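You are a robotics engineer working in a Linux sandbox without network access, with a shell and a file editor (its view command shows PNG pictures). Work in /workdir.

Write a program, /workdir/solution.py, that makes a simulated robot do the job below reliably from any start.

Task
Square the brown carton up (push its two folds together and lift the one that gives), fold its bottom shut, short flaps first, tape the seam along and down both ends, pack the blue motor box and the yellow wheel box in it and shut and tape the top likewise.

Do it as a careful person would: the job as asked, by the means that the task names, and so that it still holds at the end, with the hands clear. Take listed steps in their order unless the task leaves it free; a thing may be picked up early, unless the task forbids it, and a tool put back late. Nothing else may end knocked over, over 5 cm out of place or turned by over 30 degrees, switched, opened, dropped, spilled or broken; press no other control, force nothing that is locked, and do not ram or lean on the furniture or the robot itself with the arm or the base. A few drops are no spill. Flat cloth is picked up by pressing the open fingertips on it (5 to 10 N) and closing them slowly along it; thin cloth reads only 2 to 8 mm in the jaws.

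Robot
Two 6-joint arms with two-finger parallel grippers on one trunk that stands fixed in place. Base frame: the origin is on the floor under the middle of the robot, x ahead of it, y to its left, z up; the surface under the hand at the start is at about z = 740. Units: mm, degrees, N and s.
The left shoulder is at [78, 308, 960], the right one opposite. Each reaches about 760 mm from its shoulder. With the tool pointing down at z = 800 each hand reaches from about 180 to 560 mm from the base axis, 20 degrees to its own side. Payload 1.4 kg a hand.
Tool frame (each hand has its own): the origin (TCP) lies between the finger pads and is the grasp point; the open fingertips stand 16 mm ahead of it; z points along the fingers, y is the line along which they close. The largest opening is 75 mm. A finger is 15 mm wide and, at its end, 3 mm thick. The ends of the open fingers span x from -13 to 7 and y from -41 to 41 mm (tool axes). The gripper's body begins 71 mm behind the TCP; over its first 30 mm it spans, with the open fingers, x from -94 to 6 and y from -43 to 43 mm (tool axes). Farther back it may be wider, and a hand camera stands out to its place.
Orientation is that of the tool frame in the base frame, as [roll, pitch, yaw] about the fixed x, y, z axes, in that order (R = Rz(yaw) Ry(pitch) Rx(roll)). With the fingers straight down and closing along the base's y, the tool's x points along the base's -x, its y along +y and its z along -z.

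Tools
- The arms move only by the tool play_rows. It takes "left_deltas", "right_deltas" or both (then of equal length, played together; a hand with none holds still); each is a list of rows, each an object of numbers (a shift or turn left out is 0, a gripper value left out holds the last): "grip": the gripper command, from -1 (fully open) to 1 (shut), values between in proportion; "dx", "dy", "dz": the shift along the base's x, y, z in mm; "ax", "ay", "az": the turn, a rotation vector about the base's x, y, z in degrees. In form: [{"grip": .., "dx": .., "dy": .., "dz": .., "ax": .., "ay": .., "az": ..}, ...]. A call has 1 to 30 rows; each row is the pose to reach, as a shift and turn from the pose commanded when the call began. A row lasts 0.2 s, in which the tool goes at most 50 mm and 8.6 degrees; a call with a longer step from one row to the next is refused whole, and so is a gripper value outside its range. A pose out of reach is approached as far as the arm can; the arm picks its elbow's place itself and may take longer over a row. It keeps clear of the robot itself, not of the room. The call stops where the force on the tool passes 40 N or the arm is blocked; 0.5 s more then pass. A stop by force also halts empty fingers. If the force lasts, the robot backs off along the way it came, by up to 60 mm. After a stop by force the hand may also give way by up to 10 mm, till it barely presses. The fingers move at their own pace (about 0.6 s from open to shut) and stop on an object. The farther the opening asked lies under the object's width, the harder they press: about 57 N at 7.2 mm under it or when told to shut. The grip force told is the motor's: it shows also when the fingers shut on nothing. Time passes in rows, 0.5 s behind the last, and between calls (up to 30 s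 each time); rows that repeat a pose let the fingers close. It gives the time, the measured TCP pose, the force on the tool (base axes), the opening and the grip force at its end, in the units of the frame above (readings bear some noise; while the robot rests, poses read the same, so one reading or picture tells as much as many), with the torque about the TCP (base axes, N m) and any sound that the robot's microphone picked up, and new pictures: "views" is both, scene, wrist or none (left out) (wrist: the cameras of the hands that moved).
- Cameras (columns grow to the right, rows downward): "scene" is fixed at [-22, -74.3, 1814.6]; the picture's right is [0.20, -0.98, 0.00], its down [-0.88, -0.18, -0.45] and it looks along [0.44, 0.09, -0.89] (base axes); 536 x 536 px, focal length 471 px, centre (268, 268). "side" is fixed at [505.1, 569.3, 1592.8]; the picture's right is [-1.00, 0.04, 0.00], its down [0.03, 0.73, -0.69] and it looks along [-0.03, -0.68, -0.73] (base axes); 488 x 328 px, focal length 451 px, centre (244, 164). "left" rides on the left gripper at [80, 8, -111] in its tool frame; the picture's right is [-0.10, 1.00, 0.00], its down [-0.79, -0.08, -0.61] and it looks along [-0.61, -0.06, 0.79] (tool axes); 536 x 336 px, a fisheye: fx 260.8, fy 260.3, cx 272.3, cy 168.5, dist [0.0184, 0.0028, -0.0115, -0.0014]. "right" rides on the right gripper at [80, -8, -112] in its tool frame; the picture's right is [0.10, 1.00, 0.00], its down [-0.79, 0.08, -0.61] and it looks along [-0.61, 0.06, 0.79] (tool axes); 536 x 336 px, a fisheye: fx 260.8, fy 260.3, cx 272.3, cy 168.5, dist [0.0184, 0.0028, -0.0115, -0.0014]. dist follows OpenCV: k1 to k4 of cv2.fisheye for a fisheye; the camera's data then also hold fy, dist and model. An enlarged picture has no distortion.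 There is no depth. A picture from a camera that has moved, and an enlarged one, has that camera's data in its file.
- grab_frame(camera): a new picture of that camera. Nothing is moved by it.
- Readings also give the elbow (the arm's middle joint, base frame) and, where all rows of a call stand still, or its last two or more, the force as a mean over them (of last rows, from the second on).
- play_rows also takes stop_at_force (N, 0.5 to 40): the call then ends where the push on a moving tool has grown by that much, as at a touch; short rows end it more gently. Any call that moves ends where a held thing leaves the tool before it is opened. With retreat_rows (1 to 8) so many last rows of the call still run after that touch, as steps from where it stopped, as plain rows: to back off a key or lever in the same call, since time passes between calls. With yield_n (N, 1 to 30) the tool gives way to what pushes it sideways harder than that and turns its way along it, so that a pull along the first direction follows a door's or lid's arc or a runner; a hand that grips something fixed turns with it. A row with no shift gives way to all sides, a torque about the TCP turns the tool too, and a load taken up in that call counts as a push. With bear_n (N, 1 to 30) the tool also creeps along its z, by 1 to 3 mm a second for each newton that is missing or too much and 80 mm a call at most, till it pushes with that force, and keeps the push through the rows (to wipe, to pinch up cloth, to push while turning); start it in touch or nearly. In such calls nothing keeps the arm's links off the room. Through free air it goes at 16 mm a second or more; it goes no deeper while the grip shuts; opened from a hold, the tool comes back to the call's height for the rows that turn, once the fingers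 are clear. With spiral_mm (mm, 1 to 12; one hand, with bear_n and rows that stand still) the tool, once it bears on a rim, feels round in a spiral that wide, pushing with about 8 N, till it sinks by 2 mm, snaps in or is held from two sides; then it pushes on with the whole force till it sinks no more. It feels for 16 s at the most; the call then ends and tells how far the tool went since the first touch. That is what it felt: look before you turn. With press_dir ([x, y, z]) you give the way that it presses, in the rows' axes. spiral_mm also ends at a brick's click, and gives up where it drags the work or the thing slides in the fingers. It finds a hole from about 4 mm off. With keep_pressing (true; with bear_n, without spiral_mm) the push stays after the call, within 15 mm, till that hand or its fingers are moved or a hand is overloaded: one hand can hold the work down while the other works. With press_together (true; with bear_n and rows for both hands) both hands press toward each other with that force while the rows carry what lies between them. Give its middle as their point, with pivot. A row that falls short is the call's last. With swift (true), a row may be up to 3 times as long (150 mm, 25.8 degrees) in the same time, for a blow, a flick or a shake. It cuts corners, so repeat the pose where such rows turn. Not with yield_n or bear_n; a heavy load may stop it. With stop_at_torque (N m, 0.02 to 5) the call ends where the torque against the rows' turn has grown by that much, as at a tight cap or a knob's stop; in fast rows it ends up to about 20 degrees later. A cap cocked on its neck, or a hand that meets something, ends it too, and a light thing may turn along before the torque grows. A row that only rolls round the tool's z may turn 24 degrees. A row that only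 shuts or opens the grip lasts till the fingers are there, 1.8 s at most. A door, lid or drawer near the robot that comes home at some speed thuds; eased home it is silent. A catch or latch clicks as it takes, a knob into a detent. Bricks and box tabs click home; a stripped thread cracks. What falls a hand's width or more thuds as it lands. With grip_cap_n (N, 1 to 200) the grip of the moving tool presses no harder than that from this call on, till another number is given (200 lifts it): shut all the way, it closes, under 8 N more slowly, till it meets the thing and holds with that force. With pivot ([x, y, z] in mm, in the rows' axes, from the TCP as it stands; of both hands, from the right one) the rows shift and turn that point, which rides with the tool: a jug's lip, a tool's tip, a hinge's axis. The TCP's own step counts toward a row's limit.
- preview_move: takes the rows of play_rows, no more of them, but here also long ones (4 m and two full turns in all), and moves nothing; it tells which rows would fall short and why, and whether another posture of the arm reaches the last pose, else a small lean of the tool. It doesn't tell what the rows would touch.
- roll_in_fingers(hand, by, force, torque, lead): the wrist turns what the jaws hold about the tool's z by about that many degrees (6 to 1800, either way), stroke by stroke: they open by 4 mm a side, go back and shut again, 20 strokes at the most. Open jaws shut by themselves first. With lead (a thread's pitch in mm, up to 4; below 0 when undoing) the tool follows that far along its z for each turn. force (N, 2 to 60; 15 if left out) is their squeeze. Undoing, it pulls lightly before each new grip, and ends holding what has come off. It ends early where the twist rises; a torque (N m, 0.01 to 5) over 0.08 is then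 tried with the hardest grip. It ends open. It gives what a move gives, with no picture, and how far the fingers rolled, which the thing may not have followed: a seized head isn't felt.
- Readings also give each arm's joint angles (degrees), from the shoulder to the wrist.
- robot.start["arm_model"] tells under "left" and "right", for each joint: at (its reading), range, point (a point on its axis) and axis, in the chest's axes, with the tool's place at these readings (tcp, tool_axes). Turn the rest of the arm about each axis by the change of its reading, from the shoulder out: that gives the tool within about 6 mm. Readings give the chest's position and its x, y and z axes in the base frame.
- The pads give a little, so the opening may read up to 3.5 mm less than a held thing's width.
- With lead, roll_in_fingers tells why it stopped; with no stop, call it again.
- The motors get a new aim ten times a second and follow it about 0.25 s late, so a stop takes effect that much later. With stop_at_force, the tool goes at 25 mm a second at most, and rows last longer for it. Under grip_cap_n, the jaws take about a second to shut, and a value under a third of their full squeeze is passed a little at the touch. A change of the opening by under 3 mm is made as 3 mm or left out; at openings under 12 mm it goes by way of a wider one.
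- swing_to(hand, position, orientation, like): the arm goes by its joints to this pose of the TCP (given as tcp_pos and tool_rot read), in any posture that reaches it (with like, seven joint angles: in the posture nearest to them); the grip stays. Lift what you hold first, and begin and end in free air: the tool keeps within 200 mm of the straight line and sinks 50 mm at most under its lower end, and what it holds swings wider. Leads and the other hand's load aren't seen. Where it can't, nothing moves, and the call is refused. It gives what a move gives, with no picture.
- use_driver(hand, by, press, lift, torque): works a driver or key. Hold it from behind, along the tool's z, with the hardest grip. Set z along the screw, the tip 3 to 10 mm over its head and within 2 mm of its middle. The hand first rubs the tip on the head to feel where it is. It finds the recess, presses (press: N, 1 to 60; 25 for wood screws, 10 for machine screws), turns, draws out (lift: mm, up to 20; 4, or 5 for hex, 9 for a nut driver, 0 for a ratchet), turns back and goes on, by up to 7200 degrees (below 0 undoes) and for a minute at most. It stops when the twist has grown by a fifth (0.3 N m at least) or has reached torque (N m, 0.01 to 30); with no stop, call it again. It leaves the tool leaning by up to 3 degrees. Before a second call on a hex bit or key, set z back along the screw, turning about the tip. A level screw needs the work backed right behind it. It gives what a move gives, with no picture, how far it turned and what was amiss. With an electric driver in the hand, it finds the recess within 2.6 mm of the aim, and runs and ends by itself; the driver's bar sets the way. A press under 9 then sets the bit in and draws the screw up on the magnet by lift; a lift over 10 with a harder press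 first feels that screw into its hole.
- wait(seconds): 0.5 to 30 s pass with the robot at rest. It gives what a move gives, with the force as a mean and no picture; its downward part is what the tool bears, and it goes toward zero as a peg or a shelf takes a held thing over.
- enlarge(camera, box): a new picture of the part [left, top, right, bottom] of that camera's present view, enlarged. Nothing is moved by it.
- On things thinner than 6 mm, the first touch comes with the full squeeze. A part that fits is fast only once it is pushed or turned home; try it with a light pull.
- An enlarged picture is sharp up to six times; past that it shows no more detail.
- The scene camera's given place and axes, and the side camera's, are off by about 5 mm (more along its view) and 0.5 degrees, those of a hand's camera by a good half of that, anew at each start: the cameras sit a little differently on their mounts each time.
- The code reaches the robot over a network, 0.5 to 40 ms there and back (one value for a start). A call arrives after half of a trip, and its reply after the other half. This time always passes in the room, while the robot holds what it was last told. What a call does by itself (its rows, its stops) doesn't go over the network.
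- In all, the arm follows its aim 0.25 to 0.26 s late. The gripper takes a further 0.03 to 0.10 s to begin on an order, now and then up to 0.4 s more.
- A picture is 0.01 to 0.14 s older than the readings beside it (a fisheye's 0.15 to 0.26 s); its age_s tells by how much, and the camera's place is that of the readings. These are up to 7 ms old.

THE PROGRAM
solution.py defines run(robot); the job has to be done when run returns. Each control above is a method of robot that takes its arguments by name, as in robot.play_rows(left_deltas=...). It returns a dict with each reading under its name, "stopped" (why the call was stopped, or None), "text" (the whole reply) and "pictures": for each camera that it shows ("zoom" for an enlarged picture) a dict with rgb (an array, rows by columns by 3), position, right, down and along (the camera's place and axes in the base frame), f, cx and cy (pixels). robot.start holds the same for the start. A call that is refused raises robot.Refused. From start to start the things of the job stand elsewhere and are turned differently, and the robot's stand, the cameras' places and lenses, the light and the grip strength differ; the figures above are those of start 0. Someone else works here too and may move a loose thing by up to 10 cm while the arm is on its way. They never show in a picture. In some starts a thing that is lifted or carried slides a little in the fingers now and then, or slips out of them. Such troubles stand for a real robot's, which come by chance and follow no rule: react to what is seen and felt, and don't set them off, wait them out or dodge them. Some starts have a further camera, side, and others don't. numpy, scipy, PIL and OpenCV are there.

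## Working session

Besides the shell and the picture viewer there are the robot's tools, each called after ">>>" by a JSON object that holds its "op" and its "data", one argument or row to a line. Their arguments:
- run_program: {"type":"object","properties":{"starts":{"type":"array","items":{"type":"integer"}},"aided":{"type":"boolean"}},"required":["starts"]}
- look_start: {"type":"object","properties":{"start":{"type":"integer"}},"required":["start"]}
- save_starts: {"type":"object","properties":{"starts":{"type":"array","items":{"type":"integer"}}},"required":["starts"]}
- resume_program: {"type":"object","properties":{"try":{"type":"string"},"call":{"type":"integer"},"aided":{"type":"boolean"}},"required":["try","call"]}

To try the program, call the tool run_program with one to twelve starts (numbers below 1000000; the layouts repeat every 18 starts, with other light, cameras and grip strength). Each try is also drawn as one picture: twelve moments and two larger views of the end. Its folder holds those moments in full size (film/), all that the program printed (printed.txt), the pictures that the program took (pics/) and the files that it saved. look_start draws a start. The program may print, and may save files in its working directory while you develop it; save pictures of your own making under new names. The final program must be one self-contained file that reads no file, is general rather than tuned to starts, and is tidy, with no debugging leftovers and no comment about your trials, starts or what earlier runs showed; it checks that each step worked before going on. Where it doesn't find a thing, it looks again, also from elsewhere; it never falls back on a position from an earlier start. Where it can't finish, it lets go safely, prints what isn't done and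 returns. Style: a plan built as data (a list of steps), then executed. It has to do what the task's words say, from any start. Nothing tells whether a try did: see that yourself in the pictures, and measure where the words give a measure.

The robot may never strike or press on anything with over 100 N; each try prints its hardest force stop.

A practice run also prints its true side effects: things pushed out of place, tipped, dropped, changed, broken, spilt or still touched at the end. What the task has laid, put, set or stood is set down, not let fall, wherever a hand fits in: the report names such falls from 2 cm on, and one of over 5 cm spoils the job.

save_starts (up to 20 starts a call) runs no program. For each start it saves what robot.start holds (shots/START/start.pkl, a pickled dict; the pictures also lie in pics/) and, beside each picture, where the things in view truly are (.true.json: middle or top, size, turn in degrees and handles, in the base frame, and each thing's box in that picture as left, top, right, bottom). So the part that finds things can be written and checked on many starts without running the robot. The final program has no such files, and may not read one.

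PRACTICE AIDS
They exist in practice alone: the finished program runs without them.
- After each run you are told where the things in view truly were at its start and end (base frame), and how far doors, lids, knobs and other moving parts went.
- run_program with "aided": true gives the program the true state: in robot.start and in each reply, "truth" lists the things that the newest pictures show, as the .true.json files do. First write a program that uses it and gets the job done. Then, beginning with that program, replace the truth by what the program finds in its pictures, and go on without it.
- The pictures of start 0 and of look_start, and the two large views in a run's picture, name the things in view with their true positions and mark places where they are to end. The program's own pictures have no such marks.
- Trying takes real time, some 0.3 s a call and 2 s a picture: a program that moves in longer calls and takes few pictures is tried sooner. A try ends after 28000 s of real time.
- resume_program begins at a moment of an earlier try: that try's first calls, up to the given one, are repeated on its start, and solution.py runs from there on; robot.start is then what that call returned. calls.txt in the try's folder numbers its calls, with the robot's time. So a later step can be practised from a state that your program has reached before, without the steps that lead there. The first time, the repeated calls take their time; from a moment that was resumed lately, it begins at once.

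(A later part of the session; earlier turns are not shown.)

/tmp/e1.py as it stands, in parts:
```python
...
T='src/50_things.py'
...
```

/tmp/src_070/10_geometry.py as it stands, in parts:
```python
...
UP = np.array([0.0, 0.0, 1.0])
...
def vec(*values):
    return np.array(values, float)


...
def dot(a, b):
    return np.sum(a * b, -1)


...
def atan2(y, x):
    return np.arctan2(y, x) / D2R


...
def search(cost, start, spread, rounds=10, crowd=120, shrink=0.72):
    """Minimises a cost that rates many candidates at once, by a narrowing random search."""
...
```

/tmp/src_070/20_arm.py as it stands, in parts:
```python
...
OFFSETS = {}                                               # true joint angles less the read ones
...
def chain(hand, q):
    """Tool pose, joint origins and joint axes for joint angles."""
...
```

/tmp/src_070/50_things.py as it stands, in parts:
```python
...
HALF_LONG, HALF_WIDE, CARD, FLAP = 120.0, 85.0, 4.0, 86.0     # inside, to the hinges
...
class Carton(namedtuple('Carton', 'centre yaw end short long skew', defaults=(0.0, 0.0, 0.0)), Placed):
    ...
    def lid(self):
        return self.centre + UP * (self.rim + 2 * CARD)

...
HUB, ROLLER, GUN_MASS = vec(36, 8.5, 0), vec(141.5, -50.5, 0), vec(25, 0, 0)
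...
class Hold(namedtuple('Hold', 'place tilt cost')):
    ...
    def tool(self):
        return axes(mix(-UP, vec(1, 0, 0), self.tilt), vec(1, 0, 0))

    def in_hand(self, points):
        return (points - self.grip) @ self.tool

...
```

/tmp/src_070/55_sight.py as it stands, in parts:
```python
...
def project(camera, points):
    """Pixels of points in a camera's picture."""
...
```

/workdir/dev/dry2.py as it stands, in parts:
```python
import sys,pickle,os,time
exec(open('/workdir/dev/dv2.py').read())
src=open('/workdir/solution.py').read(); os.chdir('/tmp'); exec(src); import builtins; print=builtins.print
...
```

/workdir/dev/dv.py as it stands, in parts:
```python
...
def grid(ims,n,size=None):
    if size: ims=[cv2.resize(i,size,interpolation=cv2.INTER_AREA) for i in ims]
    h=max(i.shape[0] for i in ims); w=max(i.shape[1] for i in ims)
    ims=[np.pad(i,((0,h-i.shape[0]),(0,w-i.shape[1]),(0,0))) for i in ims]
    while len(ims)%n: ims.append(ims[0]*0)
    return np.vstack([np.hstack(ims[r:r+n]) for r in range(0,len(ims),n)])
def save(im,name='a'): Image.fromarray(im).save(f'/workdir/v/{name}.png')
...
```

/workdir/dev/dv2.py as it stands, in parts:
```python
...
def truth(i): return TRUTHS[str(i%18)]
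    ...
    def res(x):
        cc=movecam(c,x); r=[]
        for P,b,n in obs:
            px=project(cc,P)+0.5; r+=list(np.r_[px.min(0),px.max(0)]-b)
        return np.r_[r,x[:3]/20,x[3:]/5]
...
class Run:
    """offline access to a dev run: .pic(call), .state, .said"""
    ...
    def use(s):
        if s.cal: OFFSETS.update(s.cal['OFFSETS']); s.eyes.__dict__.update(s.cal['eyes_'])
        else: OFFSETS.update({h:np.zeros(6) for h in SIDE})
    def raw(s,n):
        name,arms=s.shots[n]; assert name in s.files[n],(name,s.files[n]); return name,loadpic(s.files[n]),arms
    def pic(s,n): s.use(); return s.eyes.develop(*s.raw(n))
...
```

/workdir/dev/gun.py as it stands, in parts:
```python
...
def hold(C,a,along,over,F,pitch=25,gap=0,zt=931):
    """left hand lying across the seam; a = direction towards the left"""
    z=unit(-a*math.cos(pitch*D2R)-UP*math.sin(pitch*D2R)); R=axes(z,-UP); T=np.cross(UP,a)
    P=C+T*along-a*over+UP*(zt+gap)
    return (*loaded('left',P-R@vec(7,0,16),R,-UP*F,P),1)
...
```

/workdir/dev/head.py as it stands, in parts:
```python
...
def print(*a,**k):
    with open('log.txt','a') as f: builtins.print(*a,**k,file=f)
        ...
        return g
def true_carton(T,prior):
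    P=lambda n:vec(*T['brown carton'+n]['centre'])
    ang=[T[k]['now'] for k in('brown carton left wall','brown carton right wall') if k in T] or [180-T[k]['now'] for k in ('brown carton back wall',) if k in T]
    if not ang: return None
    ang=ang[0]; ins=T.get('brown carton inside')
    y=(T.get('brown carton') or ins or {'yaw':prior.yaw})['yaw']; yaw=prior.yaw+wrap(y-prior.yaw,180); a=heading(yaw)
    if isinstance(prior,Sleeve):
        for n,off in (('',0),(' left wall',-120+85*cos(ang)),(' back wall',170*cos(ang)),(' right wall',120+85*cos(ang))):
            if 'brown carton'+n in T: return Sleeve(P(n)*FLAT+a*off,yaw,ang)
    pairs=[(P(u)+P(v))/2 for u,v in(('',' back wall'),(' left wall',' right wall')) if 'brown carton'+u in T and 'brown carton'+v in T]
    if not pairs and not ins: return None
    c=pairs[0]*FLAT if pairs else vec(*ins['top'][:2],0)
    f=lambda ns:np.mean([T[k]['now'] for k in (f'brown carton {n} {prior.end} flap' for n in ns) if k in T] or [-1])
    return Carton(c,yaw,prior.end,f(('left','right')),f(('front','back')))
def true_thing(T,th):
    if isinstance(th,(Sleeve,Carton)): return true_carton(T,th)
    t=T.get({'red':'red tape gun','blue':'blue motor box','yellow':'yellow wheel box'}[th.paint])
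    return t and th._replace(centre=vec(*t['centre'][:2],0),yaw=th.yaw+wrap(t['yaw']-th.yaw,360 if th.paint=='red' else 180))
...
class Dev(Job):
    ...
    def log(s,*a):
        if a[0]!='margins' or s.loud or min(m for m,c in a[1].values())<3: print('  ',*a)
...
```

```bash
cd /workdir && cat dev/dv2.py; ls runs/070_start39 runs/070_start39/film | head -60 | tr '\n' ' '
```

```text
import sys,pickle,json,glob,os,time
for _f in sorted(glob.glob('/workdir/src/*.py')): exec(compile(open(_f).read(),_f,'exec'))
from PIL import Image
_s=open('/workdir/dev/dv.py').read(); exec(_s[_s.index('from PIL'):])
exec(open('/workdir/dev/cam.py').read().replace('project(','proj('))
TRUTHS=json.load(open('/workdir/dev/truths.json'))
def truth(i): return TRUTHS[str(i%18)]
def layout(i):
    T=truth(i); ins=T['brown carton inside']; yaw=ins['yaw']%180
    for n,off in (('brown carton',0),('brown carton left wall',-35),('brown carton back wall',170),('brown carton right wall',205)):
        if n in T: c=vec(*T[n]['centre'][:2],0)+heading(yaw)*off; break
    B={7:(740,-3,-87.5),9:(729,0,-90),17:(705,20,-90)}.get(i%18) or (*T['leaflet']['centre'][:2],T['leaflet']['yaw'])
    inward=heading(B[2]+90); board=Board(vec(B[0],B[1],0)-96*inward,B[2]+180); bench=Bench(board.at(0,-100)*FLAT,board.yaw,board)
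    g=T['red tape gun']; gun=Gun(vec(*g['centre'][:2],0),g['yaw'])
    boxes={k:BOXES[k]._replace(centre=vec(*T[k]['centre'][:2],0),yaw=T[k]['yaw']) for k in BOXES}
    return bench,Sleeve(c,yaw,2),gun,boxes

np.set_printoptions(precision=1,suppress=True,linewidth=170)
def screens_of(r):
    S=[corners(TRUNK[0]._replace(half=TRUNK[0].half+12))]+[corners(s) for s in TRUNK[2:]]
    for h in SIDE:
        R=Rotation.from_euler('xyz',r[h+'_tool_rot'],degrees=True).as_matrix()
        S+=arm_parts(h,joints(h,np.array(r[h+'_tcp_pos']),R)[0],r[h+'_width'])
    return S
def shot(i,cam='scene'):
    s=start(i); return Picture(s['pictures'][cam],screens_of(s))
def outl(im,cam,parts,col=(0,255,0)):
    for p in parts: cv2.polylines(im,[cv2.convexHull((np.clip(project(cam,p),-5000,5000)*16).astype(np.int32))],True,col,1,cv2.LINE_AA,4)
    return im
def runpics(d):
    """[(call, path, camera, truth dict, readings)] for pictures of a dev run"""
    L=[json.loads(l) for l in open(d+'/truth.jsonl')]; L=[l for l in L if l[0]>L[0][0] or len(l[1])==1]
    F=[f for f in sorted(glob.glob(d+'/pics/*.png')) if not os.path.basename(f).startswith('000')]
    out=[]
    for l,f in zip(L,F):
        assert l[1][0] in f,(l[:2],f)
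        out.append((l[0],f,l[1][0],{t['name']:t for t in l[2]},{h+k:v for h in SIDE for k,v in zip(('_tcp_pos','_tool_rot','_width'),l[3][h])}))
    return out
def wristpic(f,i,width=75):
    cam=loadpic(f); h='left' if 'left' in f else 'right'; s=start(i); c0=s['pictures'][h]
    M=lambda c:np.column_stack([c['right'],c['down'],c['along']])
    R0=Rotation.from_euler('xyz',s[h+'_tool_rot'],degrees=True).as_matrix()
    R=M(cam)@M(c0).T@R0; tcp=cam['position']-R@(R0.T@(c0['position']-np.array(s[h+'_tcp_pos'])))
    return Picture(cam,arm_parts(h,joints(h,tcp,R)[0],width)),tcp,R
from scipy.optimize import least_squares
def camM(c): return np.column_stack([c['right'],c['down'],c['along']])
def movecam(c,x):
    M=turn(x[3:6])@camM(c); return {**c,'position':c['position']+x[:3],'right':M[:,0],'down':M[:,1],'along':M[:,2]}
def truecam(c,things):
    obs=[]
    for t in things:
        if 'box' not in t or 'size' not in t or 'centre' not in t or t.get('tilt') or 'carton' in t['name']: continue
        P=corners(block(vec(*t['centre']),t['yaw'],*t['size']))
        d=unit(P-c['position'])@c['along']
        if d.min()>0.25: obs.append((P,vec(*t['box']),t['name']))
    def res(x):
        cc=movecam(c,x); r=[]
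        for P,b,n in obs:
            px=project(cc,P)+0.5; r+=list(np.r_[px.min(0),px.max(0)]-b)
        return np.r_[r,x[:3]/20,x[3:]/5]
    if len(obs)<2: return None
    s=least_squares(res,np.zeros(6),loss='soft_l1'); cov=np.linalg.inv(s.jac.T@s.jac)*0.25
    return s.x,np.sqrt(np.diag(cov)),s.fun[:-6],[o[2] for o in obs]
OFFSETS.update({h:np.zeros(6) for h in SIDE})
def _dec(x):
    if isinstance(x,list): return [_dec(v) for v in x]
    if not isinstance(x,dict): return x
    if 'NT' in x: return globals()[x['NT']](*_dec(x['v']))
    if 'A' in x: return np.array(x['A'])
    if 'D' in x: return {k:_dec(v) for k,v in x['D']}
    return tuple(_dec(x['T']))
class Run:
    """offline access to a dev run: .pic(call), .state, .said"""
    def __init__(s,d,cal=True):
        s.d=d=glob.glob(f'/workdir/runs/{d}*')[0] if not d.startswith('/') else d
        s.shots={n:(name,_dec(a)) for n,name,a in map(json.loads,open(d+'/shots.jsonl'))}
        s.states=[(n,_dec(e)) for n,e in json.load(open(d+'/state.json'))] if os.path.exists(d+'/state.json') else []
        s.said=[(n,t,_dec(m),_dec(tr)) for n,t,m,tr in map(json.loads,open(d+'/said.jsonl'))] if os.path.exists(d+'/said.jsonl') else []
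        s.eyes=Eyes(None); s.cal=s.states[-1][1] if cal and s.states else None; s.use()
        F=[f for f in sorted(glob.glob(d+'/pics/*.png'),key=lambda f:int(os.path.basename(f).split('_')[0])) if not os.path.basename(f).startswith('000') and 'zoom' not in f]
        s.files=dict(zip(s.shots,F))
    def use(s):
        if s.cal: OFFSETS.update(s.cal['OFFSETS']); s.eyes.__dict__.update(s.cal['eyes_'])
        else: OFFSETS.update({h:np.zeros(6) for h in SIDE})
    def raw(s,n):
        name,arms=s.shots[n]; assert name in s.files[n],(name,s.files[n]); return name,loadpic(s.files[n]),arms
    def pic(s,n): s.use(); return s.eyes.develop(*s.raw(n))
    def before(s,n,k=3): return [s.pic(m) for m in [m for m in s.shots if m<=n][-k:]]
def masked(p,parts=()):
    im=p.camera['rgb'].copy(); im[p.layers[...,3]<0.5]//=2; im[...,2][p.layers[...,3]<0.5]+=60
    return outl(im,p.camera,parts)
def viewpic(v,parts):
    e=v.evidence; im=np.dstack([128+127*np.maximum(e,0)-100*np.maximum(-e,0)]+[128-100*np.abs(e)]*2).astype(np.uint8).copy()
    return outl(im,v.camera,parts)
runs/070_start39: calls.txt film film.png log.txt pics printed.txt said.jsonl shots.jsonl solution.py state.json truth.jsonl x01.png x02.png x03.png x04.png x05.png x06.png x07.png  runs/070_start39/film: 00_0s.png 01_84s.png 02_189s.png 03_320s.png 04_456s.png 05_558s.png 06_648s.png 07_833s.png 08_995s.png 09_1160s.png 10_1262s.png 11_1417s.png 
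```

```bash
cd /workdir && cat > /tmp/t1.py <<'EOF'
exec(open('/workdir/dev/dv2.py').read())
def rect(p,c,end,w=90,top=40,down=100,k=2):
    # unfold: lid part + wall
    edge=c.lid+end*(HALF_LONG+CARD)*c.along
    a=np.arange(-w,w,1/k); d=np.arange(-top,down,1/k)
    P=np.where((d<0)[:,None],edge+end*c.along*d[:,None],edge-UP*d[:,None])[:,None]+a[None,:,None]*c.across
    px=project(p.camera,P).astype(np.float32)
    im=cv2.remap(p.camera['rgb'],px[...,0],px[...,1],cv2.INTER_LINEAR)
    for y in (0,20,32,60): cv2.line(im,(0,(top+y)*k),(25,(top+y)*k),(0,255,0),1)
    return im
ims=[]
for run,n in (('070_start36',349),('070_start39',364),('070_start45',320),('070_start45',463),('070_start45',699),('070_start46',434)):
    R=Run(run); c=[m.thing for k,t,m,tr in R.said if k<=n and t=='carton'][-1]
    ks=[k for k in R.shots if k<=n][-2:]
    for k,end in zip(ks,(1,-1)):
        im=rect(R.pic(k),c,end); cv2.putText(im,f'{run[-2:]} {n} {"near" if end>0 else "far"}',(30,15),0,0.5,(255,255,255),1); ims.append(im)
save(grid(ims,4))
EOF
python3 /tmp/t1.py
```

```text
(no output)
```

View /workdir/v/a.png

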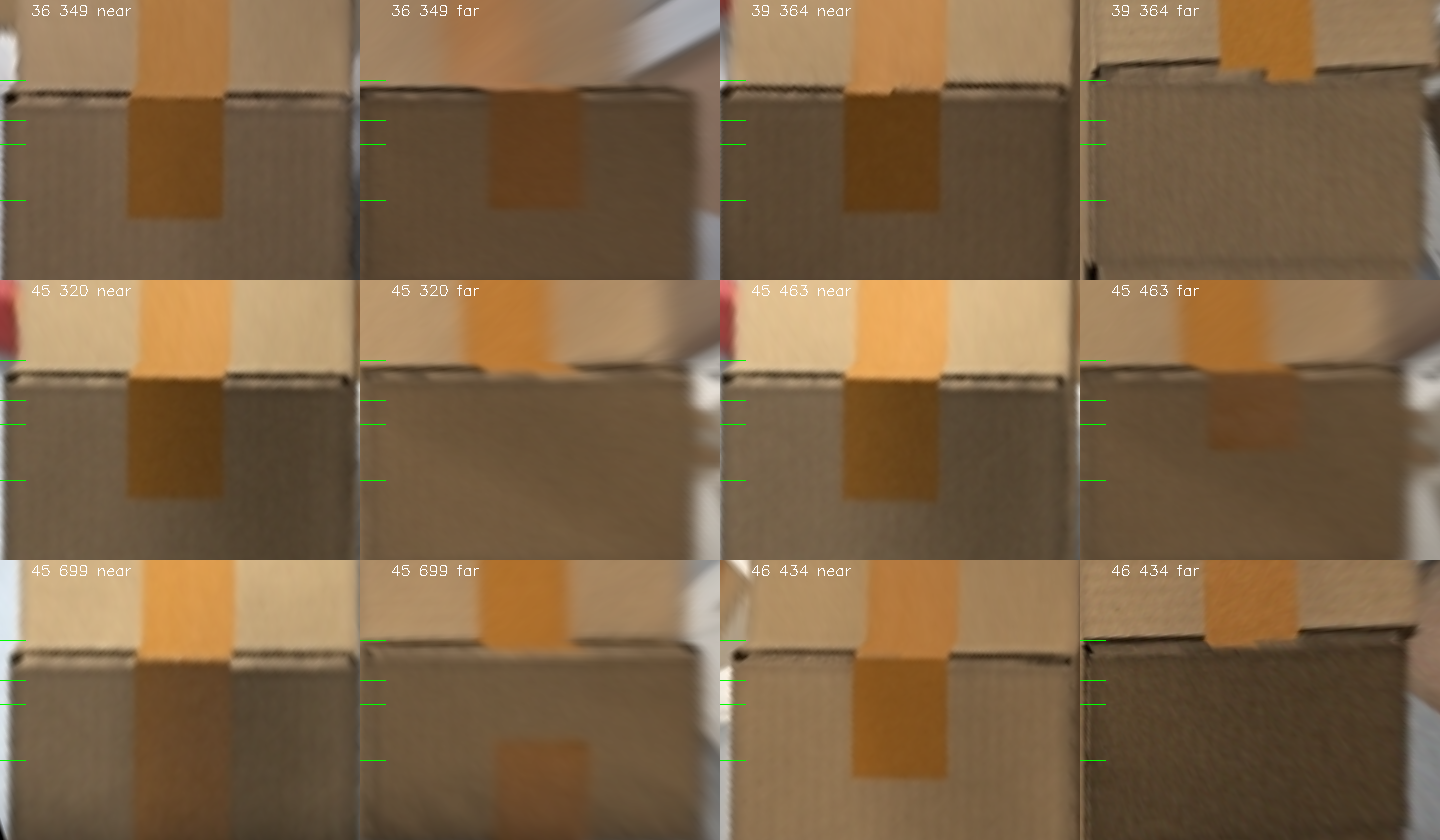

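```bash
cd /workdir; cat > /tmp/t2.py <<'EOF'
exec(open('/workdir/dev/dv2.py').read())
import re
ims=[]
for run in ('36','38','39','43','45','46','48'):
    R=Run('070_start'+run); TR={l[0]:l for l in map(json.loads,open(R.d+'/truth.jsonl'))}
    L=open(R.d+'/log.txt').read().split('\n')
    tapes=[l for l in L if l.startswith('   tape ')]
    for l in L:
        m=re.match(r'  \[(\d+)\] far wall',l)
        if not m: continue
        n=int(m[1])+1; res=next(t for t in tapes if int(t.split()[1])>n).split()[-2:]
        name,cam,arms=R.raw(n); R.use()
        g=[t for t in TR[n][2] if 'gun' in t['name']]
        c=[mm.thing for k,t,mm,tr in R.said if k<=n and t=='carton'][-1]
        st=[s for k,s in R.states if k<=n][-1]; hold=st['hold']
        links=chain('right',np.array(arms['right'][0])+OFFSETS['right']); rol=links.tcp+links.R@hold.in_hand(ROLLER)
        head=links.R@hold.tool.T@vec(1,0,0); axle=links.R@hold.tool.T@UP
        print(run,n,res,hold[0],c.end,'roller s,a,z',np.round([dot(rol-c.lid,c.along),dot(rol-c.lid,c.across),rol[2]-c.lid[2]],1),'att %.1f'%(atan2(dot(head,c.along),-head[2])%360),'axle',np.round([atan2(dot(axle,c.along),-dot(axle,c.across)),atan2(axle[2],1)],1),{k:v for k,v in g[0].items() if k in('tilt','yaw','centre')} if g else '')
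        if (run,n) in (('36',313),) or len(ims)<12:
            im=cam['rgb'].copy(); cv2.putText(im,f'{run} {n} {res}',(10,20),0,0.6,(0,255,0),2); ims.append(im)
save(grid([ims[k] for k in (0,2,4,5,9,11)],3))
EOF
python3 /tmp/t2.py
```

```text
36 317 ['49.', '37.]'] -38 bottom roller s,a,z [-130.5   -1.4  -58.7] att 1.9 axle [0.2 0.4] {'centre': [613.0, -237.0, 1014.0], 'yaw': 80.0, 'tilt': 93}
36 523 ['45.', '22.]'] -38 top roller s,a,z [-134.1   -0.   -57.6] att 1.2 axle [0.3 0.1] {'centre': [611.0, -238.0, 933.0], 'yaw': 100.0, 'tilt': 91}
38 298 ['39.', '35.]'] -38 bottom roller s,a,z [-130.2   -0.4  -58.2] att 1.8 axle [0.1 0.1] {'centre': [593.0, -189.0, 1013.0], 'yaw': 134.0, 'tilt': 90}
38 499 ['43.', '28.]'] -38 top roller s,a,z [-134.5   -0.1  -58.3] att 1.2 axle [0. 0.] {'centre': [595.0, -192.0, 929.0], 'yaw': 120.0, 'tilt': 90}
39 330 ['53.', '1.]'] -80 bottom roller s,a,z [-124.4   -2.7  -58.2] att 2.9 axle [0.3 0.5] {'centre': [506.0, -296.0, 1014.0], 'yaw': 124.0, 'tilt': 90}
39 397 ['54.', '0.]'] -80 bottom roller s,a,z [-125.6   -1.2  -58. ] att 2.7 axle [0.2 0.2] {'centre': [504.0, -297.0, 1014.0], 'yaw': 120.0, 'tilt': 90}
39 464 ['51.', '0.]'] -80 bottom roller s,a,z [-125.6   -0.8  -59.1] att 2.6 axle [0.2 0.1] {'centre': [506.0, -296.0, 1013.0], 'yaw': 120.0, 'tilt': 90}
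39 531 ['52.', '1.]'] -80 bottom roller s,a,z [-125.4   -1.5  -58.5] att 2.5 axle [0.2 0.3] {'centre': [504.0, -297.0, 1013.0], 'yaw': 113.0, 'tilt': 91}
39 598 ['51.', '0.]'] -80 bottom roller s,a,z [-125.3   -1.5  -58.8] att 2.5 axle [0.2 0.2] {'centre': [503.0, -299.0, 1014.0], 'yaw': 124.0, 'tilt': 90}
43 340 ['59.', '22.]'] -38 bottom roller s,a,z [-130.9   -1.1  -57.9] att 1.9 axle [0.  0.1] {'centre': [615.0, -190.0, 1012.0], 'yaw': 122.0, 'tilt': 91}
43 608 ['53.', '26.]'] -38 top roller s,a,z [-133.1   -0.7  -58.1] att 1.6 axle [0.  0.3] {'centre': [613.0, -203.0, 931.0], 'yaw': 120.0, 'tilt': 91}
45 284 ['1.', '0.]'] -38 bottom roller s,a,z [-128.5   -1.8  -58.5] att 2.3 axle [-0.1  0.4] {'centre': [588.0, -198.0, 1015.0], 'yaw': 145.0, 'tilt': 90}
45 355 ['1.', '1.]'] -38 bottom roller s,a,z [-125.8   -2.4  -59.3] att 2.8 axle [-0.2  0.5] {'centre': [589.0, -199.0, 1016.0], 'yaw': 146.0, 'tilt': 90}
45 427 ['23.', '20.]'] -38 bottom roller s,a,z [-127.7   -0.8  -59.2] att 2.4 axle [-0.   0.2] {'centre': [589.0, -200.0, 1014.0], 'yaw': 128.0, 'tilt': 90}
45 663 ['0.', '0.]'] -38 top roller s,a,z [-127.2   -1.6  -59.8] att 2.6 axle [0.2 0.5] {'centre': [595.0, -192.0, 931.0], 'yaw': 132.0, 'tilt': 90}
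45 735 ['35.', '31.]'] -38 top roller s,a,z [-128.7   -1.5  -58.8] att 2.0 axle [0.  0.5] {'centre': [591.0, -194.0, 932.0], 'yaw': 139.0, 'tilt': 90}
46 402 ['54.', '2.]'] -38 bottom roller s,a,z [-127.1   -1.1  -57.9] att 2.1 axle [-0.2  0.3] {'centre': [638.0, -136.0, 1014.0], 'yaw': 154.0, 'tilt': 90}
46 467 ['54.', '21.]'] -38 bottom roller s,a,z [-129.8    0.6  -58.5] att 1.9 axle [0.  0.1] {'centre': [642.0, -136.0, 1015.0], 'yaw': 131.0, 'tilt': 90}
46 711 ['57.', '16.]'] -38 top roller s,a,z [-131.1    1.2  -59. ] att 1.7 axle [0.  0.2] {'centre': [641.0, -131.0, 930.0], 'yaw': 140.0, 'tilt': 90}
48 538 ['43.', '23.]'] -38 bottom roller s,a,z [-132.2    1.   -56.7] att 2.0 axle [-0.2  0.2] {'centre': [606.0, -167.0, 1015.0], 'yaw': 120.0, 'tilt': 90}
48 760 ['43.', '18.]'] -38 top roller s,a,z [-134.5    1.5  -56.5] att 1.8 axle [0.3 0.2] {'centre': [621.0, -159.0, 931.0], 'yaw': 69.0, 'tilt': 93}
```

View /workdir/v/a.png

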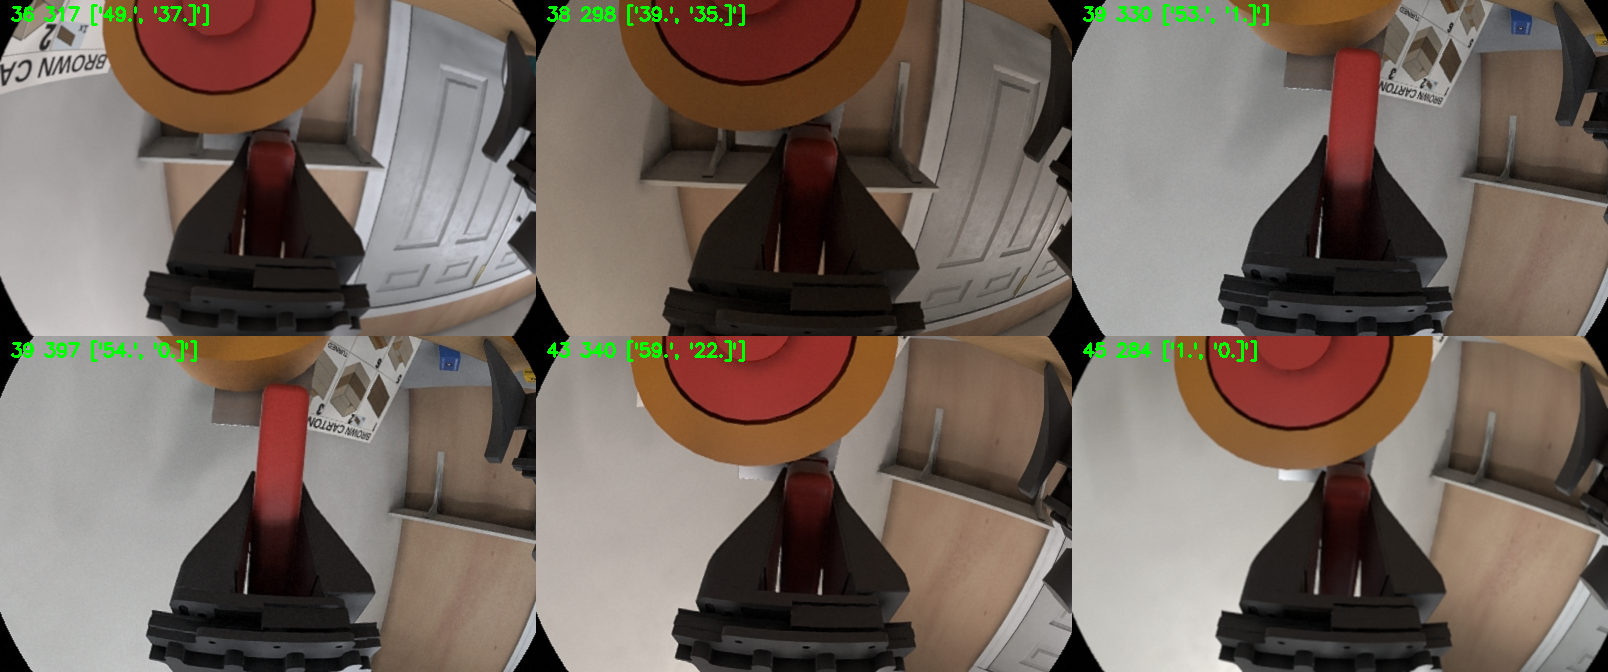

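```bash
cd /workdir && cat > /tmp/t3.py <<'EOF'
exec(open('/workdir/dev/dv2.py').read())
import re
_h=open('/workdir/dev/head.py').read(); exec(_h[_h.index('def true_carton'):_h.index('def true_thing')])
for run in ('36','38','39','43','45','46','48'):
    R=Run('070_start'+run); TR={l[0]:{t['name']:t for t in l[2]} for l in map(json.loads,open(R.d+'/truth.jsonl'))}
    L=open(R.d+'/log.txt').read().split('\n')
    tapes=[l for l in L if l.startswith('   tape ')]
    for i,l in enumerate(L):
        m=re.match(r'  \[(\d+)\] far wall',l)
        if not m: continue
        n=int(m[1])+1; res=next(t for t in tapes if int(t.split()[1])>n).split()[-2:]
        name,cam,arms=R.raw(n); R.use()
        kb,c=[(k,mm.thing) for k,t,mm,tr in R.said if k<=n and t=='carton'][-1]
        ka=[k for k,t,mm,tr in R.said if k>n and t=='carton'][0]
        def tc(k):
            T={}; [T.update(TR.get(j,{})) for j in (k-2,k-1,k)]; return true_carton(T,c)
        b,a=tc(kb),tc(ka); g=TR[n]['red tape gun']; gc=vec(*g['centre'])
        hold=[s for k,s in R.states if k<=n][-1]['hold']
        links=chain('right',np.array(arms['right'][0])+OFFSETS['right']); rc=links.tcp+links.R@hold.in_hand(0*UP)
        f=lambda p,c:np.round([dot(p-c.lid,c.along),dot(p-c.lid,c.across),p[2]-c.lid[2]]).astype(int)
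        F=re.findall(r'F\[(.*?)\]',l)[1]; e=re.findall(r'e\[(.*?)\]',l)[1]
        rips=re.search(r"'rip': (\d+)",L[i+1]); 
        print(run,n,res[1],hold[0],c.end[0],'read',f(rc,c),'true',f(gc,a),'tilt',g['tilt'],'carton moved',np.round([dot(a.centre-b.centre,c.along),dot(a.centre-b.centre,c.across),a.yaw-b.yaw]),'lag s %.0f'%dot(vec(*map(float,e.split())),c.along),'rips',rips and rips[1])
print(g)
EOF
python3 /tmp/t3.py
```

```text
36 317 37.] -38 b read [-186   -1   81] true [-191   -1   83] tilt 93 carton moved [-0.  1.  0.] lag s -18 rips 4
36 523 22.] -38 t read [-188    0   83] true [-189   -4   86] tilt 91 carton moved [0. 0. 0.] lag s -19 rips 6
38 298 35.] -38 b read [-185    0   82] true [-190   -2   82] tilt 90 carton moved [-1. -1.  0.] lag s -16 rips 4
38 499 28.] -38 t read [-188    0   82] true [-189   -5   82] tilt 90 carton moved [0. 0. 0.] lag s -18 rips 5
39 330 1.] -80 b read [-182   -2   81] true [-191   -8   83] tilt 90 carton moved [-0. -1.  0.] lag s -21 rips 4
39 397 0.] -80 b read [-183   -1   81] true [-191   -9   83] tilt 90 carton moved [ 1. -1.  0.] lag s -21 rips 4
39 464 0.] -80 b read [-182   -1   80] true [-191   -6   82] tilt 90 carton moved [-1. -1.  0.] lag s -21 rips 4
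39 531 1.] -80 b read [-182   -1   81] true [-191   -9   82] tilt 91 carton moved [0. 0. 0.] lag s -20 rips 4
39 598 0.] -80 b read [-182   -1   80] true [-191  -10   83] tilt 90 carton moved [-0. -0.  0.] lag s -20 rips 5
43 340 22.] -38 b read [-186   -1   82] true [-191   -3   81] tilt 91 carton moved [-0. -0.  0.] lag s -18 rips 4
43 608 26.] -38 t read [-187    0   82] true [-189   -4   84] tilt 91 carton moved [0. 0. 0.] lag s -19 rips 6
45 284 0.] -38 b read [-185   -1   81] true [-190    2   84] tilt 90 carton moved [-1. -2.  0.] lag s -17 rips 3
45 355 1.] -38 b read [-183   -1   80] true [-191    2   85] tilt 90 carton moved [-0. -0.  0.] lag s -15 rips 3
45 427 20.] -38 b read [-184    0   80] true [-191    2   83] tilt 90 carton moved [-1. -1.  0.] lag s -16 rips 4
45 663 0.] -38 t read [-184   -1   79] true [-192    4   84] tilt 90 carton moved [-1. -0.  0.] lag s -16 rips 4
45 735 31.] -38 t read [-184    0   81] true [-190    0   85] tilt 90 carton moved [-0. -0.  0.] lag s -16 rips 5
46 402 2.] -38 b read [-183    0   82] true [-188   -9   83] tilt 90 carton moved [-3.  2.  1.] lag s -16 rips 3
46 467 21.] -38 b read [-185    1   81] true [-191   -8   84] tilt 90 carton moved [-0.  1.  0.] lag s -18 rips 5
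46 711 16.] -38 t read [-186    2   81] true [-189   -6   83] tilt 90 carton moved [0. 0. 0.] lag s -18 rips 6
48 538 23.] -38 b read [-188    2   83] true [-189  -10   84] tilt 90 carton moved [-0.  1.  0.] lag s -19 rips 5
48 760 18.] -38 t read [-189    2   83] true [-189    0   84] tilt 93 carton moved [-0. -0.  0.] lag s -20 rips 6
{'name': 'red tape gun', 'centre': [621.0, -159.0, 931.0], 'size': [307.0, 125.0, 58.0], 'yaw': 69.0, 'tilt': 93, 'foot_top_z': [775.0, 1087.0], 'handles': [[605.0, -153.0, 1025.0]]}
```

```bash
cd /workdir && sed -i "s/for run,n in ((.*/for run,n in (('070_start36',555),('070_start38',332),('070_start38',533),('070_start43',372),('070_start43',646),('070_start46',499),('070_start46',743),('070_start48',570),('070_start48',792),('070_start45',771)):/; s/k=2):/k=1):/; s/grid(ims,4)/grid(ims,8)/; s/(30,15),0,0.5/(30,15),0,0.4/" /tmp/t1.py && python3 /tmp/t1.py
```

```text
(no output)
```

View /workdir/v/a.png

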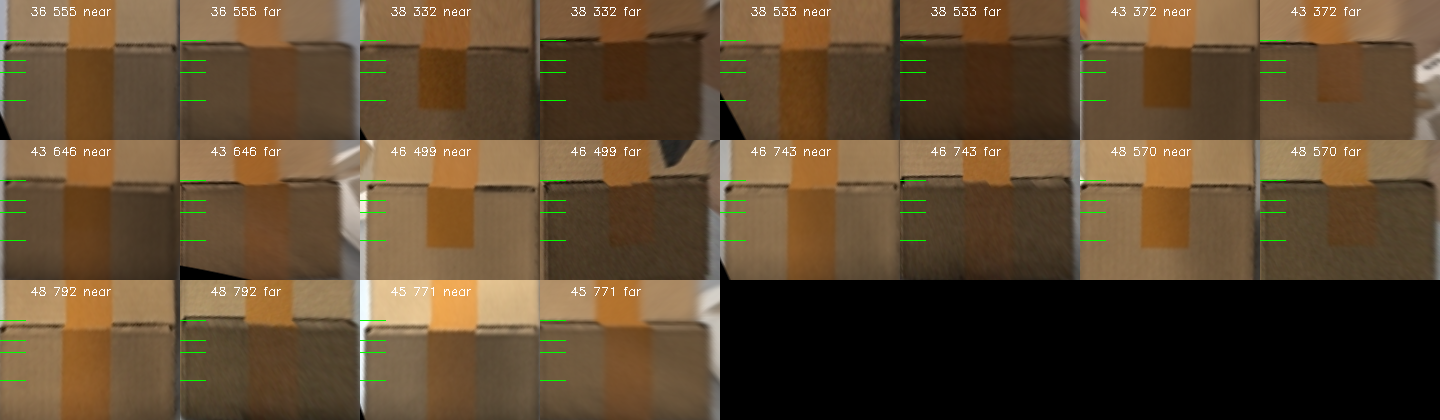

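```bash
cd /workdir && f(){ sed -n "/$2/,/$3/p" runs/070_start$1/log.txt | grep -v '^  line\|^    [a-z~(]\|^ *$\|^  File' | sed 's/  */ /g' | cut -c1-${4:-150}; }; for s in 36 38 39 40 43 45 46 48 50 53; do echo == $s; f $s '\] 6 stand' '\] 7 fold' | grep -v "pinched\|hanging\|now |\|TROUBLE\|, in " ; done; echo == 47; f 47 '\] 5 square' 'GAVE' | grep -v "now |\|TROUBLE\|, in " | head -30; grep " W " runs/070_start*/log.txt | sed 's/  */ /g'
```

```text
== 36
[189] 6 stand it with its bottom up t=397
 [206] carton [437. -98.] 65 [92] seen 0.98 share 0.92 ERR [-1. 8.] -2.6 w 93/93 B 0/0/0/0 T -/0/-/0 t0
 x2 [468. -98.] 78 w 93/93 B 0/0/0/0 T 0/0/0/0 t92
 [220] carton [473. -98.] 79 ['bottom', 0, 0, 0] seen 0.98 share 0.86 ERR [3. 2.] 1.1 w 92/92 B 0/0/0/0 T 0/0/0/- t90
[220] 7 fold the short bottom flaps t=455
== 38
[178] 6 stand it with its bottom up t=368
 [195] carton [406. -57.] 68 [92] seen 0.98 share 0.92 ERR [2. 7.] -2.5 w 93/93 B 0/0/0/0 T 1/0/-/0 t0
 x2 [441. -52.] 81 w 96/96 B 0/0/0/0 T 1/0/0/0 t102
 [209] carton [456. -65.] 80 ['bottom', 0, 0, 6] seen 0.97 share 0.87 ERR [ 1. -2.] 0.9 w 95/95 B 0/0/0/0 T 1/0/0/- t90
[209] 7 fold the short bottom flaps t=429
== 39
[178] 6 stand it with its bottom up t=348
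 [185] still [356. 96.] 96 [92] seen 0.96 share 0.96 ERR [-1. 9.] 0.0 <<<
 x2 [ 392. -145.] 65 w 101/101 B 1/1/0/0 T 1/0/0/0 t96
 [203] carton [ 407. -150.] 64 ['bottom', 0, 0, 6] seen 0.98 share 0.92 ERR [ 3. -3.] 0.6 w 101/101 B 1/1/0/0 T -/0/0/- t90
[203] 7 fold the short bottom flaps t=404
== 40
[167] 6 stand it with its bottom up t=347
 margins {'l': (12, 28), 'r': (-2, 82)}
 x2 [ 342. -221.] 57 w 101/101 B 1/1/0/0 T 1/0/0/0 t90
 [191] carton [ 348. -226.] 54 ['bottom', 0, 0, 12] seen 0.96 share 0.89 ERR [ 0. -3.] -1.6 w 101/101 B 1/1/0/0 T -/0/0/1 t90
[191] 7 fold the short bottom flaps t=397
== 43
[163] 6 stand it with its bottom up t=330
 x2 [460. -72.] 73 w 111/111 B 0/0/1/0 T 1/0/0/0 t52
 [186] carton [340. -74.] 85 [92] seen 0.80 share 0.94 ERR [-3. -0.] -0.2 w 93/93 B 0/0/0/0 T 1/0/1/0 t0
Could not stand it with its bottom up: the carton did not swing round.
 x3 [348. -73.] 85 w 93/93 B 0/0/0/0 T 1/0/1/0 t0
 [196] carton [340. -75.] 85 [92] seen 0.80 share 0.94 ERR [-2. -1.] -0.2 w 93/93 B 0/0/0/0 T 1/0/1/0 t0
 x4 [461. -61.] 78 w 113/113 B 0/0/0/0 T 1/0/1/0 t93
 [220] carton [461. -65.] 80 ['bottom', 0, 0, 12] seen 0.98 share 0.89 ERR [ 3. -2.] 0.3 w 102/102 B 0/0/0/0 T 1/0/1/- t90
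[220] 7 fold the short bottom flaps t=431
== 45
[161] 6 stand it with its bottom up t=327
 x2 [445. -63.] 81 w 91/91 B 0/0/0/0 T 1/0/0/0 t89
 [184] carton [450. -63.] 81 ['bottom', 0, 0, 0] seen 0.98 share 0.86 ERR [ 1. -0.] 0.5 w 92/92 B 0/0/0/0 T 1/0/0/- t90
[184] 7 fold the short bottom flaps t=374
== 46
[266] 6 stand it with its bottom up t=547
 [273] still [530. 94.] 100 [92] seen 0.99 share 0.92 ERR [ 2. 10.] -1.0 <<<
 x3 [470. -20.] 87 w 91/91 B 0/0/0/0 T 0/0/1/0 t100
 [290] carton [457. -25.] 88 ['bottom', 0, 0, -6] seen 0.98 share 0.88 ERR [4. 3.] 0.6 w 88/88 B 1/0/0/0 T 0/0/1/- t90
[290] 7 fold the short bottom flaps t=596
== 48
[415] 6 stand it with its bottom up t=794
 margins {'l': (-6, 122), 'r': (6, 20)}
Could not stand it with its bottom up: the hands cannot reach there.
 x6 [469. 111.] 96 w 93/93 B 0/0/0/0 T 0/-/0/0 t0
 [424] carton [459. 122.] 98 [92] seen 0.95 share 0.92 ERR [0. 5.] 1.4 w 93/93 B 0/0/0/0 T 0/-/0/0 t0
 margins {'l': (-4, 110), 'r': (6, 20)}
 x7 [455. -31.] 83 w 89/89 B 0/0/0/0 T 0/0/1/0 t104
 [449] carton [460. -28.] 83 ['bottom', 0, 0, 0] seen 0.98 share 0.84 ERR [ 4. -1.] -1.1 w 89/89 B 0/0/0/0 T 0/0/1/- t90
[449] 7 fold the short bottom flaps t=855
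== 50
[402] 6 stand it with its bottom up t=754
 margins {'l': (-7, 171), 'r': (4, 29)}
Could not stand it with its bottom up: the hands cannot reach there.
 x5 [440. 75.] 94 w 93/93 B 0/0/0/0 T 0/-/0/0 t0
 [412] carton [432. 76.] 95 [92] seen 0.98 share 0.91 ERR [4. 7.] 1.6 w 93/93 B 0/0/0/0 T 0/-/0/0 t0 <<<
 margins {'l': (-6, 170), 'r': (4, 29)}
Could not stand it with its bottom up: the hands cannot reach there.
 x6 [440. 75.] 94 w 93/93 B 0/0/0/0 T 0/-/0/0 t0
 [422] carton [432. 78.] 95 [92] seen 0.98 share 0.90 ERR [4. 9.] 1.5 w 93/93 B 0/0/0/0 T 0/-/0/0 t0 <<<
 margins {'l': (-6, 176), 'r': (4, 29)}
 x7 [472. -48.] 82 w 90/90 B 0/0/0/0 T 0/0/0/0 t92
 STOP None ['left hand out of reach, approached as far as the arm can: row 2 (row 2: joint 4, 6 at its end (1 is at the shoulder); short by 32.0 mm an
Could not stand it with its bottom up: a pose was out of reach.
 x8 [471. -50.] 82 w 90/90 B 0/0/0/0 T 0/0/0/0 t90
 [454] carton [462. -50.] 83 ['bottom', 0, 0, 0] seen 0.98 share 0.89 ERR [4. 5.] 1.2 w 90/90 B 0/0/0/0 T 0/0/0/- t90
[454] 7 fold the short bottom flaps t=845
== 53
[203] 6 stand it with its bottom up t=424
 [220] carton [362. 52.] 89 [92] seen 0.97 share 0.93 ERR [-1. 5.] -2.3 w 93/93 B 0/0/0/0 T 1/0/0/-1 t0
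 x3 [412. -50.] 89 w 73/73 B 1/1/0/0 T 1/0/1/0 t90
 [234] carton [417. -50.] 88 ['bottom', 0, 0, -24] seen 0.99 share 0.87 ERR [-1. 4.] -0.2 w 72/72 B 1/1/0/0 T 1/0/1/- t90
[234] 7 fold the short bottom flaps t=485
== 47
[159] 5 square the carton up t=347
 [163] carton [451. 104.] 101 [2] seen 0.99 share 0.95 ERR [3. 5.] -0.1 w 2/- B 0/0/0/0 T 0/-/0/- t0
 [170] still [451. 108.] 101 [2] seen 0.98 share 0.95 ERR [4. 8.] 0.3 <<<
 [175] table |l p[395. 247. 736.] e[ 1. -0. 1.] F[ 1. -0. 2.] w0 |r p[ 488. -167. 765.] e[10. 3. 10.] F[-2. -2. 14.] w75 
 h 9.7 after 11
 span 382.0
 [188] push |l p[395. 245. 735.] e[ 7. 32. -11.] F[-4. 18. 7.] w0 |r p[ 478. -104. 839.] e[ 32. -42. -14.] F[ 5. -16. 4.] w75 
 x1 [455. 135.] 102 w 23/23 B 0/0/0/0 T 0/0/0/0 t0
 [199] over relief 9 |l p[401. 335. 816.] e[-1. 10. -4.] F[ 0. 5. -2.] w0 |r p[447. 140. 885.] e[ 21. -26. 12.] F[ -5. -14. 21.] w75 
 [207] carton [471. 105.] 103 [92] seen 0.93 share 0.91 ERR [ 9. 13.] 0.9 w 93/93 B 0/0/0/0 T 0/-/-/0 t0 <<<
VISIONFAIL 207 inspect
[207] 6 stand it with its bottom up t=426
 margins {'l': (-15, 286), 'r': (9, 25)}
Could not stand it with its bottom up: the hands cannot reach there.
 x2 [473. 103.] 102 w 93/93 B 0/0/0/0 T 0/-/-/0 t0
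 [217] carton [468. 105.] 103 [92] seen 0.93 share 0.91 ERR [ 7. 13.] 0.6 w 93/93 B 0/0/0/0 T 0/-/-/0 t0 <<<
 margins {'l': (-15, 304), 'r': (9, 25)}
Could not stand it with its bottom up: the hands cannot reach there.
 x3 [473. 103.] 102 w 93/93 B 0/0/0/0 T 0/-/-/0 t0
 [226] carton [470. 104.] 103 [92] seen 0.93 share 0.90 ERR [ 8. 12.] 1.3 w 93/93 B 0/0/0/0 T 0/-/-/0 t0 <<<
 margins {'l': (-14, 260), 'r': (9, 26)}
Could not stand it with its bottom up: the hands cannot reach there.
 x4 [473. 103.] 102 w 93/93 B 0/0/0/0 T 0/-/-/0 t0
 [236] carton [469. 105.] 102 [92] seen 0.94 share 0.90 ERR [ 8. 12.] 0.4 w 93/93 B 0/0/0/0 T 0/-/-/0 t0 <<<
 margins {'l': (-15, 314), 'r': (9, 25)}
Could not stand it with its bottom up: the hands cannot reach there.
 x5 [473. 103.] 102 w 93/93 B 0/0/0/0 T 0/-/-/0 t0
 [245] carton [471. 105.] 102 [92] seen 0.95 share 0.90 ERR [10. 12.] -0.1 w 93/93 B 0/0/0/0 T 0/-/-/0 t0 <<<
VISIONFAIL 245 inspect
 margins {'l': (-21, 350), 'r': (9, 25)}
runs/070_start36/log.txt: W [ 480. -100.] 136 -38 O [ 435. -100.] 71 right [ 472. -108.]
runs/070_start38/log.txt: W [468. -64.] 138 -38 O [408. -49.] 75 right [460. -72.]
runs/070_start39/log.txt: W [ 396. -148.] 131 -80 O [351. 92.] 101 left [364. -44.]
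runs/070_start40/log.txt: W [ 336. -220.] 118 -80 O [336. 20.] 90 left [336. -68.]
runs/070_start41/log.txt: W [468. -52.] 139 -38 O [438. -37.] 77 right [452. -60.]
runs/070_start43/log.txt: W [468. -64.] 138 -38 O [438. 86.] 96 left [412. 8.]
runs/070_start45/log.txt: W [456. -64.] 137 -38 O [396. 101.] 102 left [400. -8.]
runs/070_start46/log.txt: W [480. -28.] 146 -38 O [510. 122.] 99 right [440. -44.]
runs/070_start47/log.txt: W [480. -16.] 147 -38 O [450. 104.] 102 right [440. -40.]
runs/070_start48/log.txt: W [468. -28.] 141 -38 O [453. 122.] 99 right [436. -44.]
runs/070_start50/log.txt: W [468. -52.] 139 -38 O [423. 83.] 96 right [452. -60.]
runs/070_start53/log.txt: W [456. -64.] 137 -38 O [366. 56.] 97 left [400. -8.]
```

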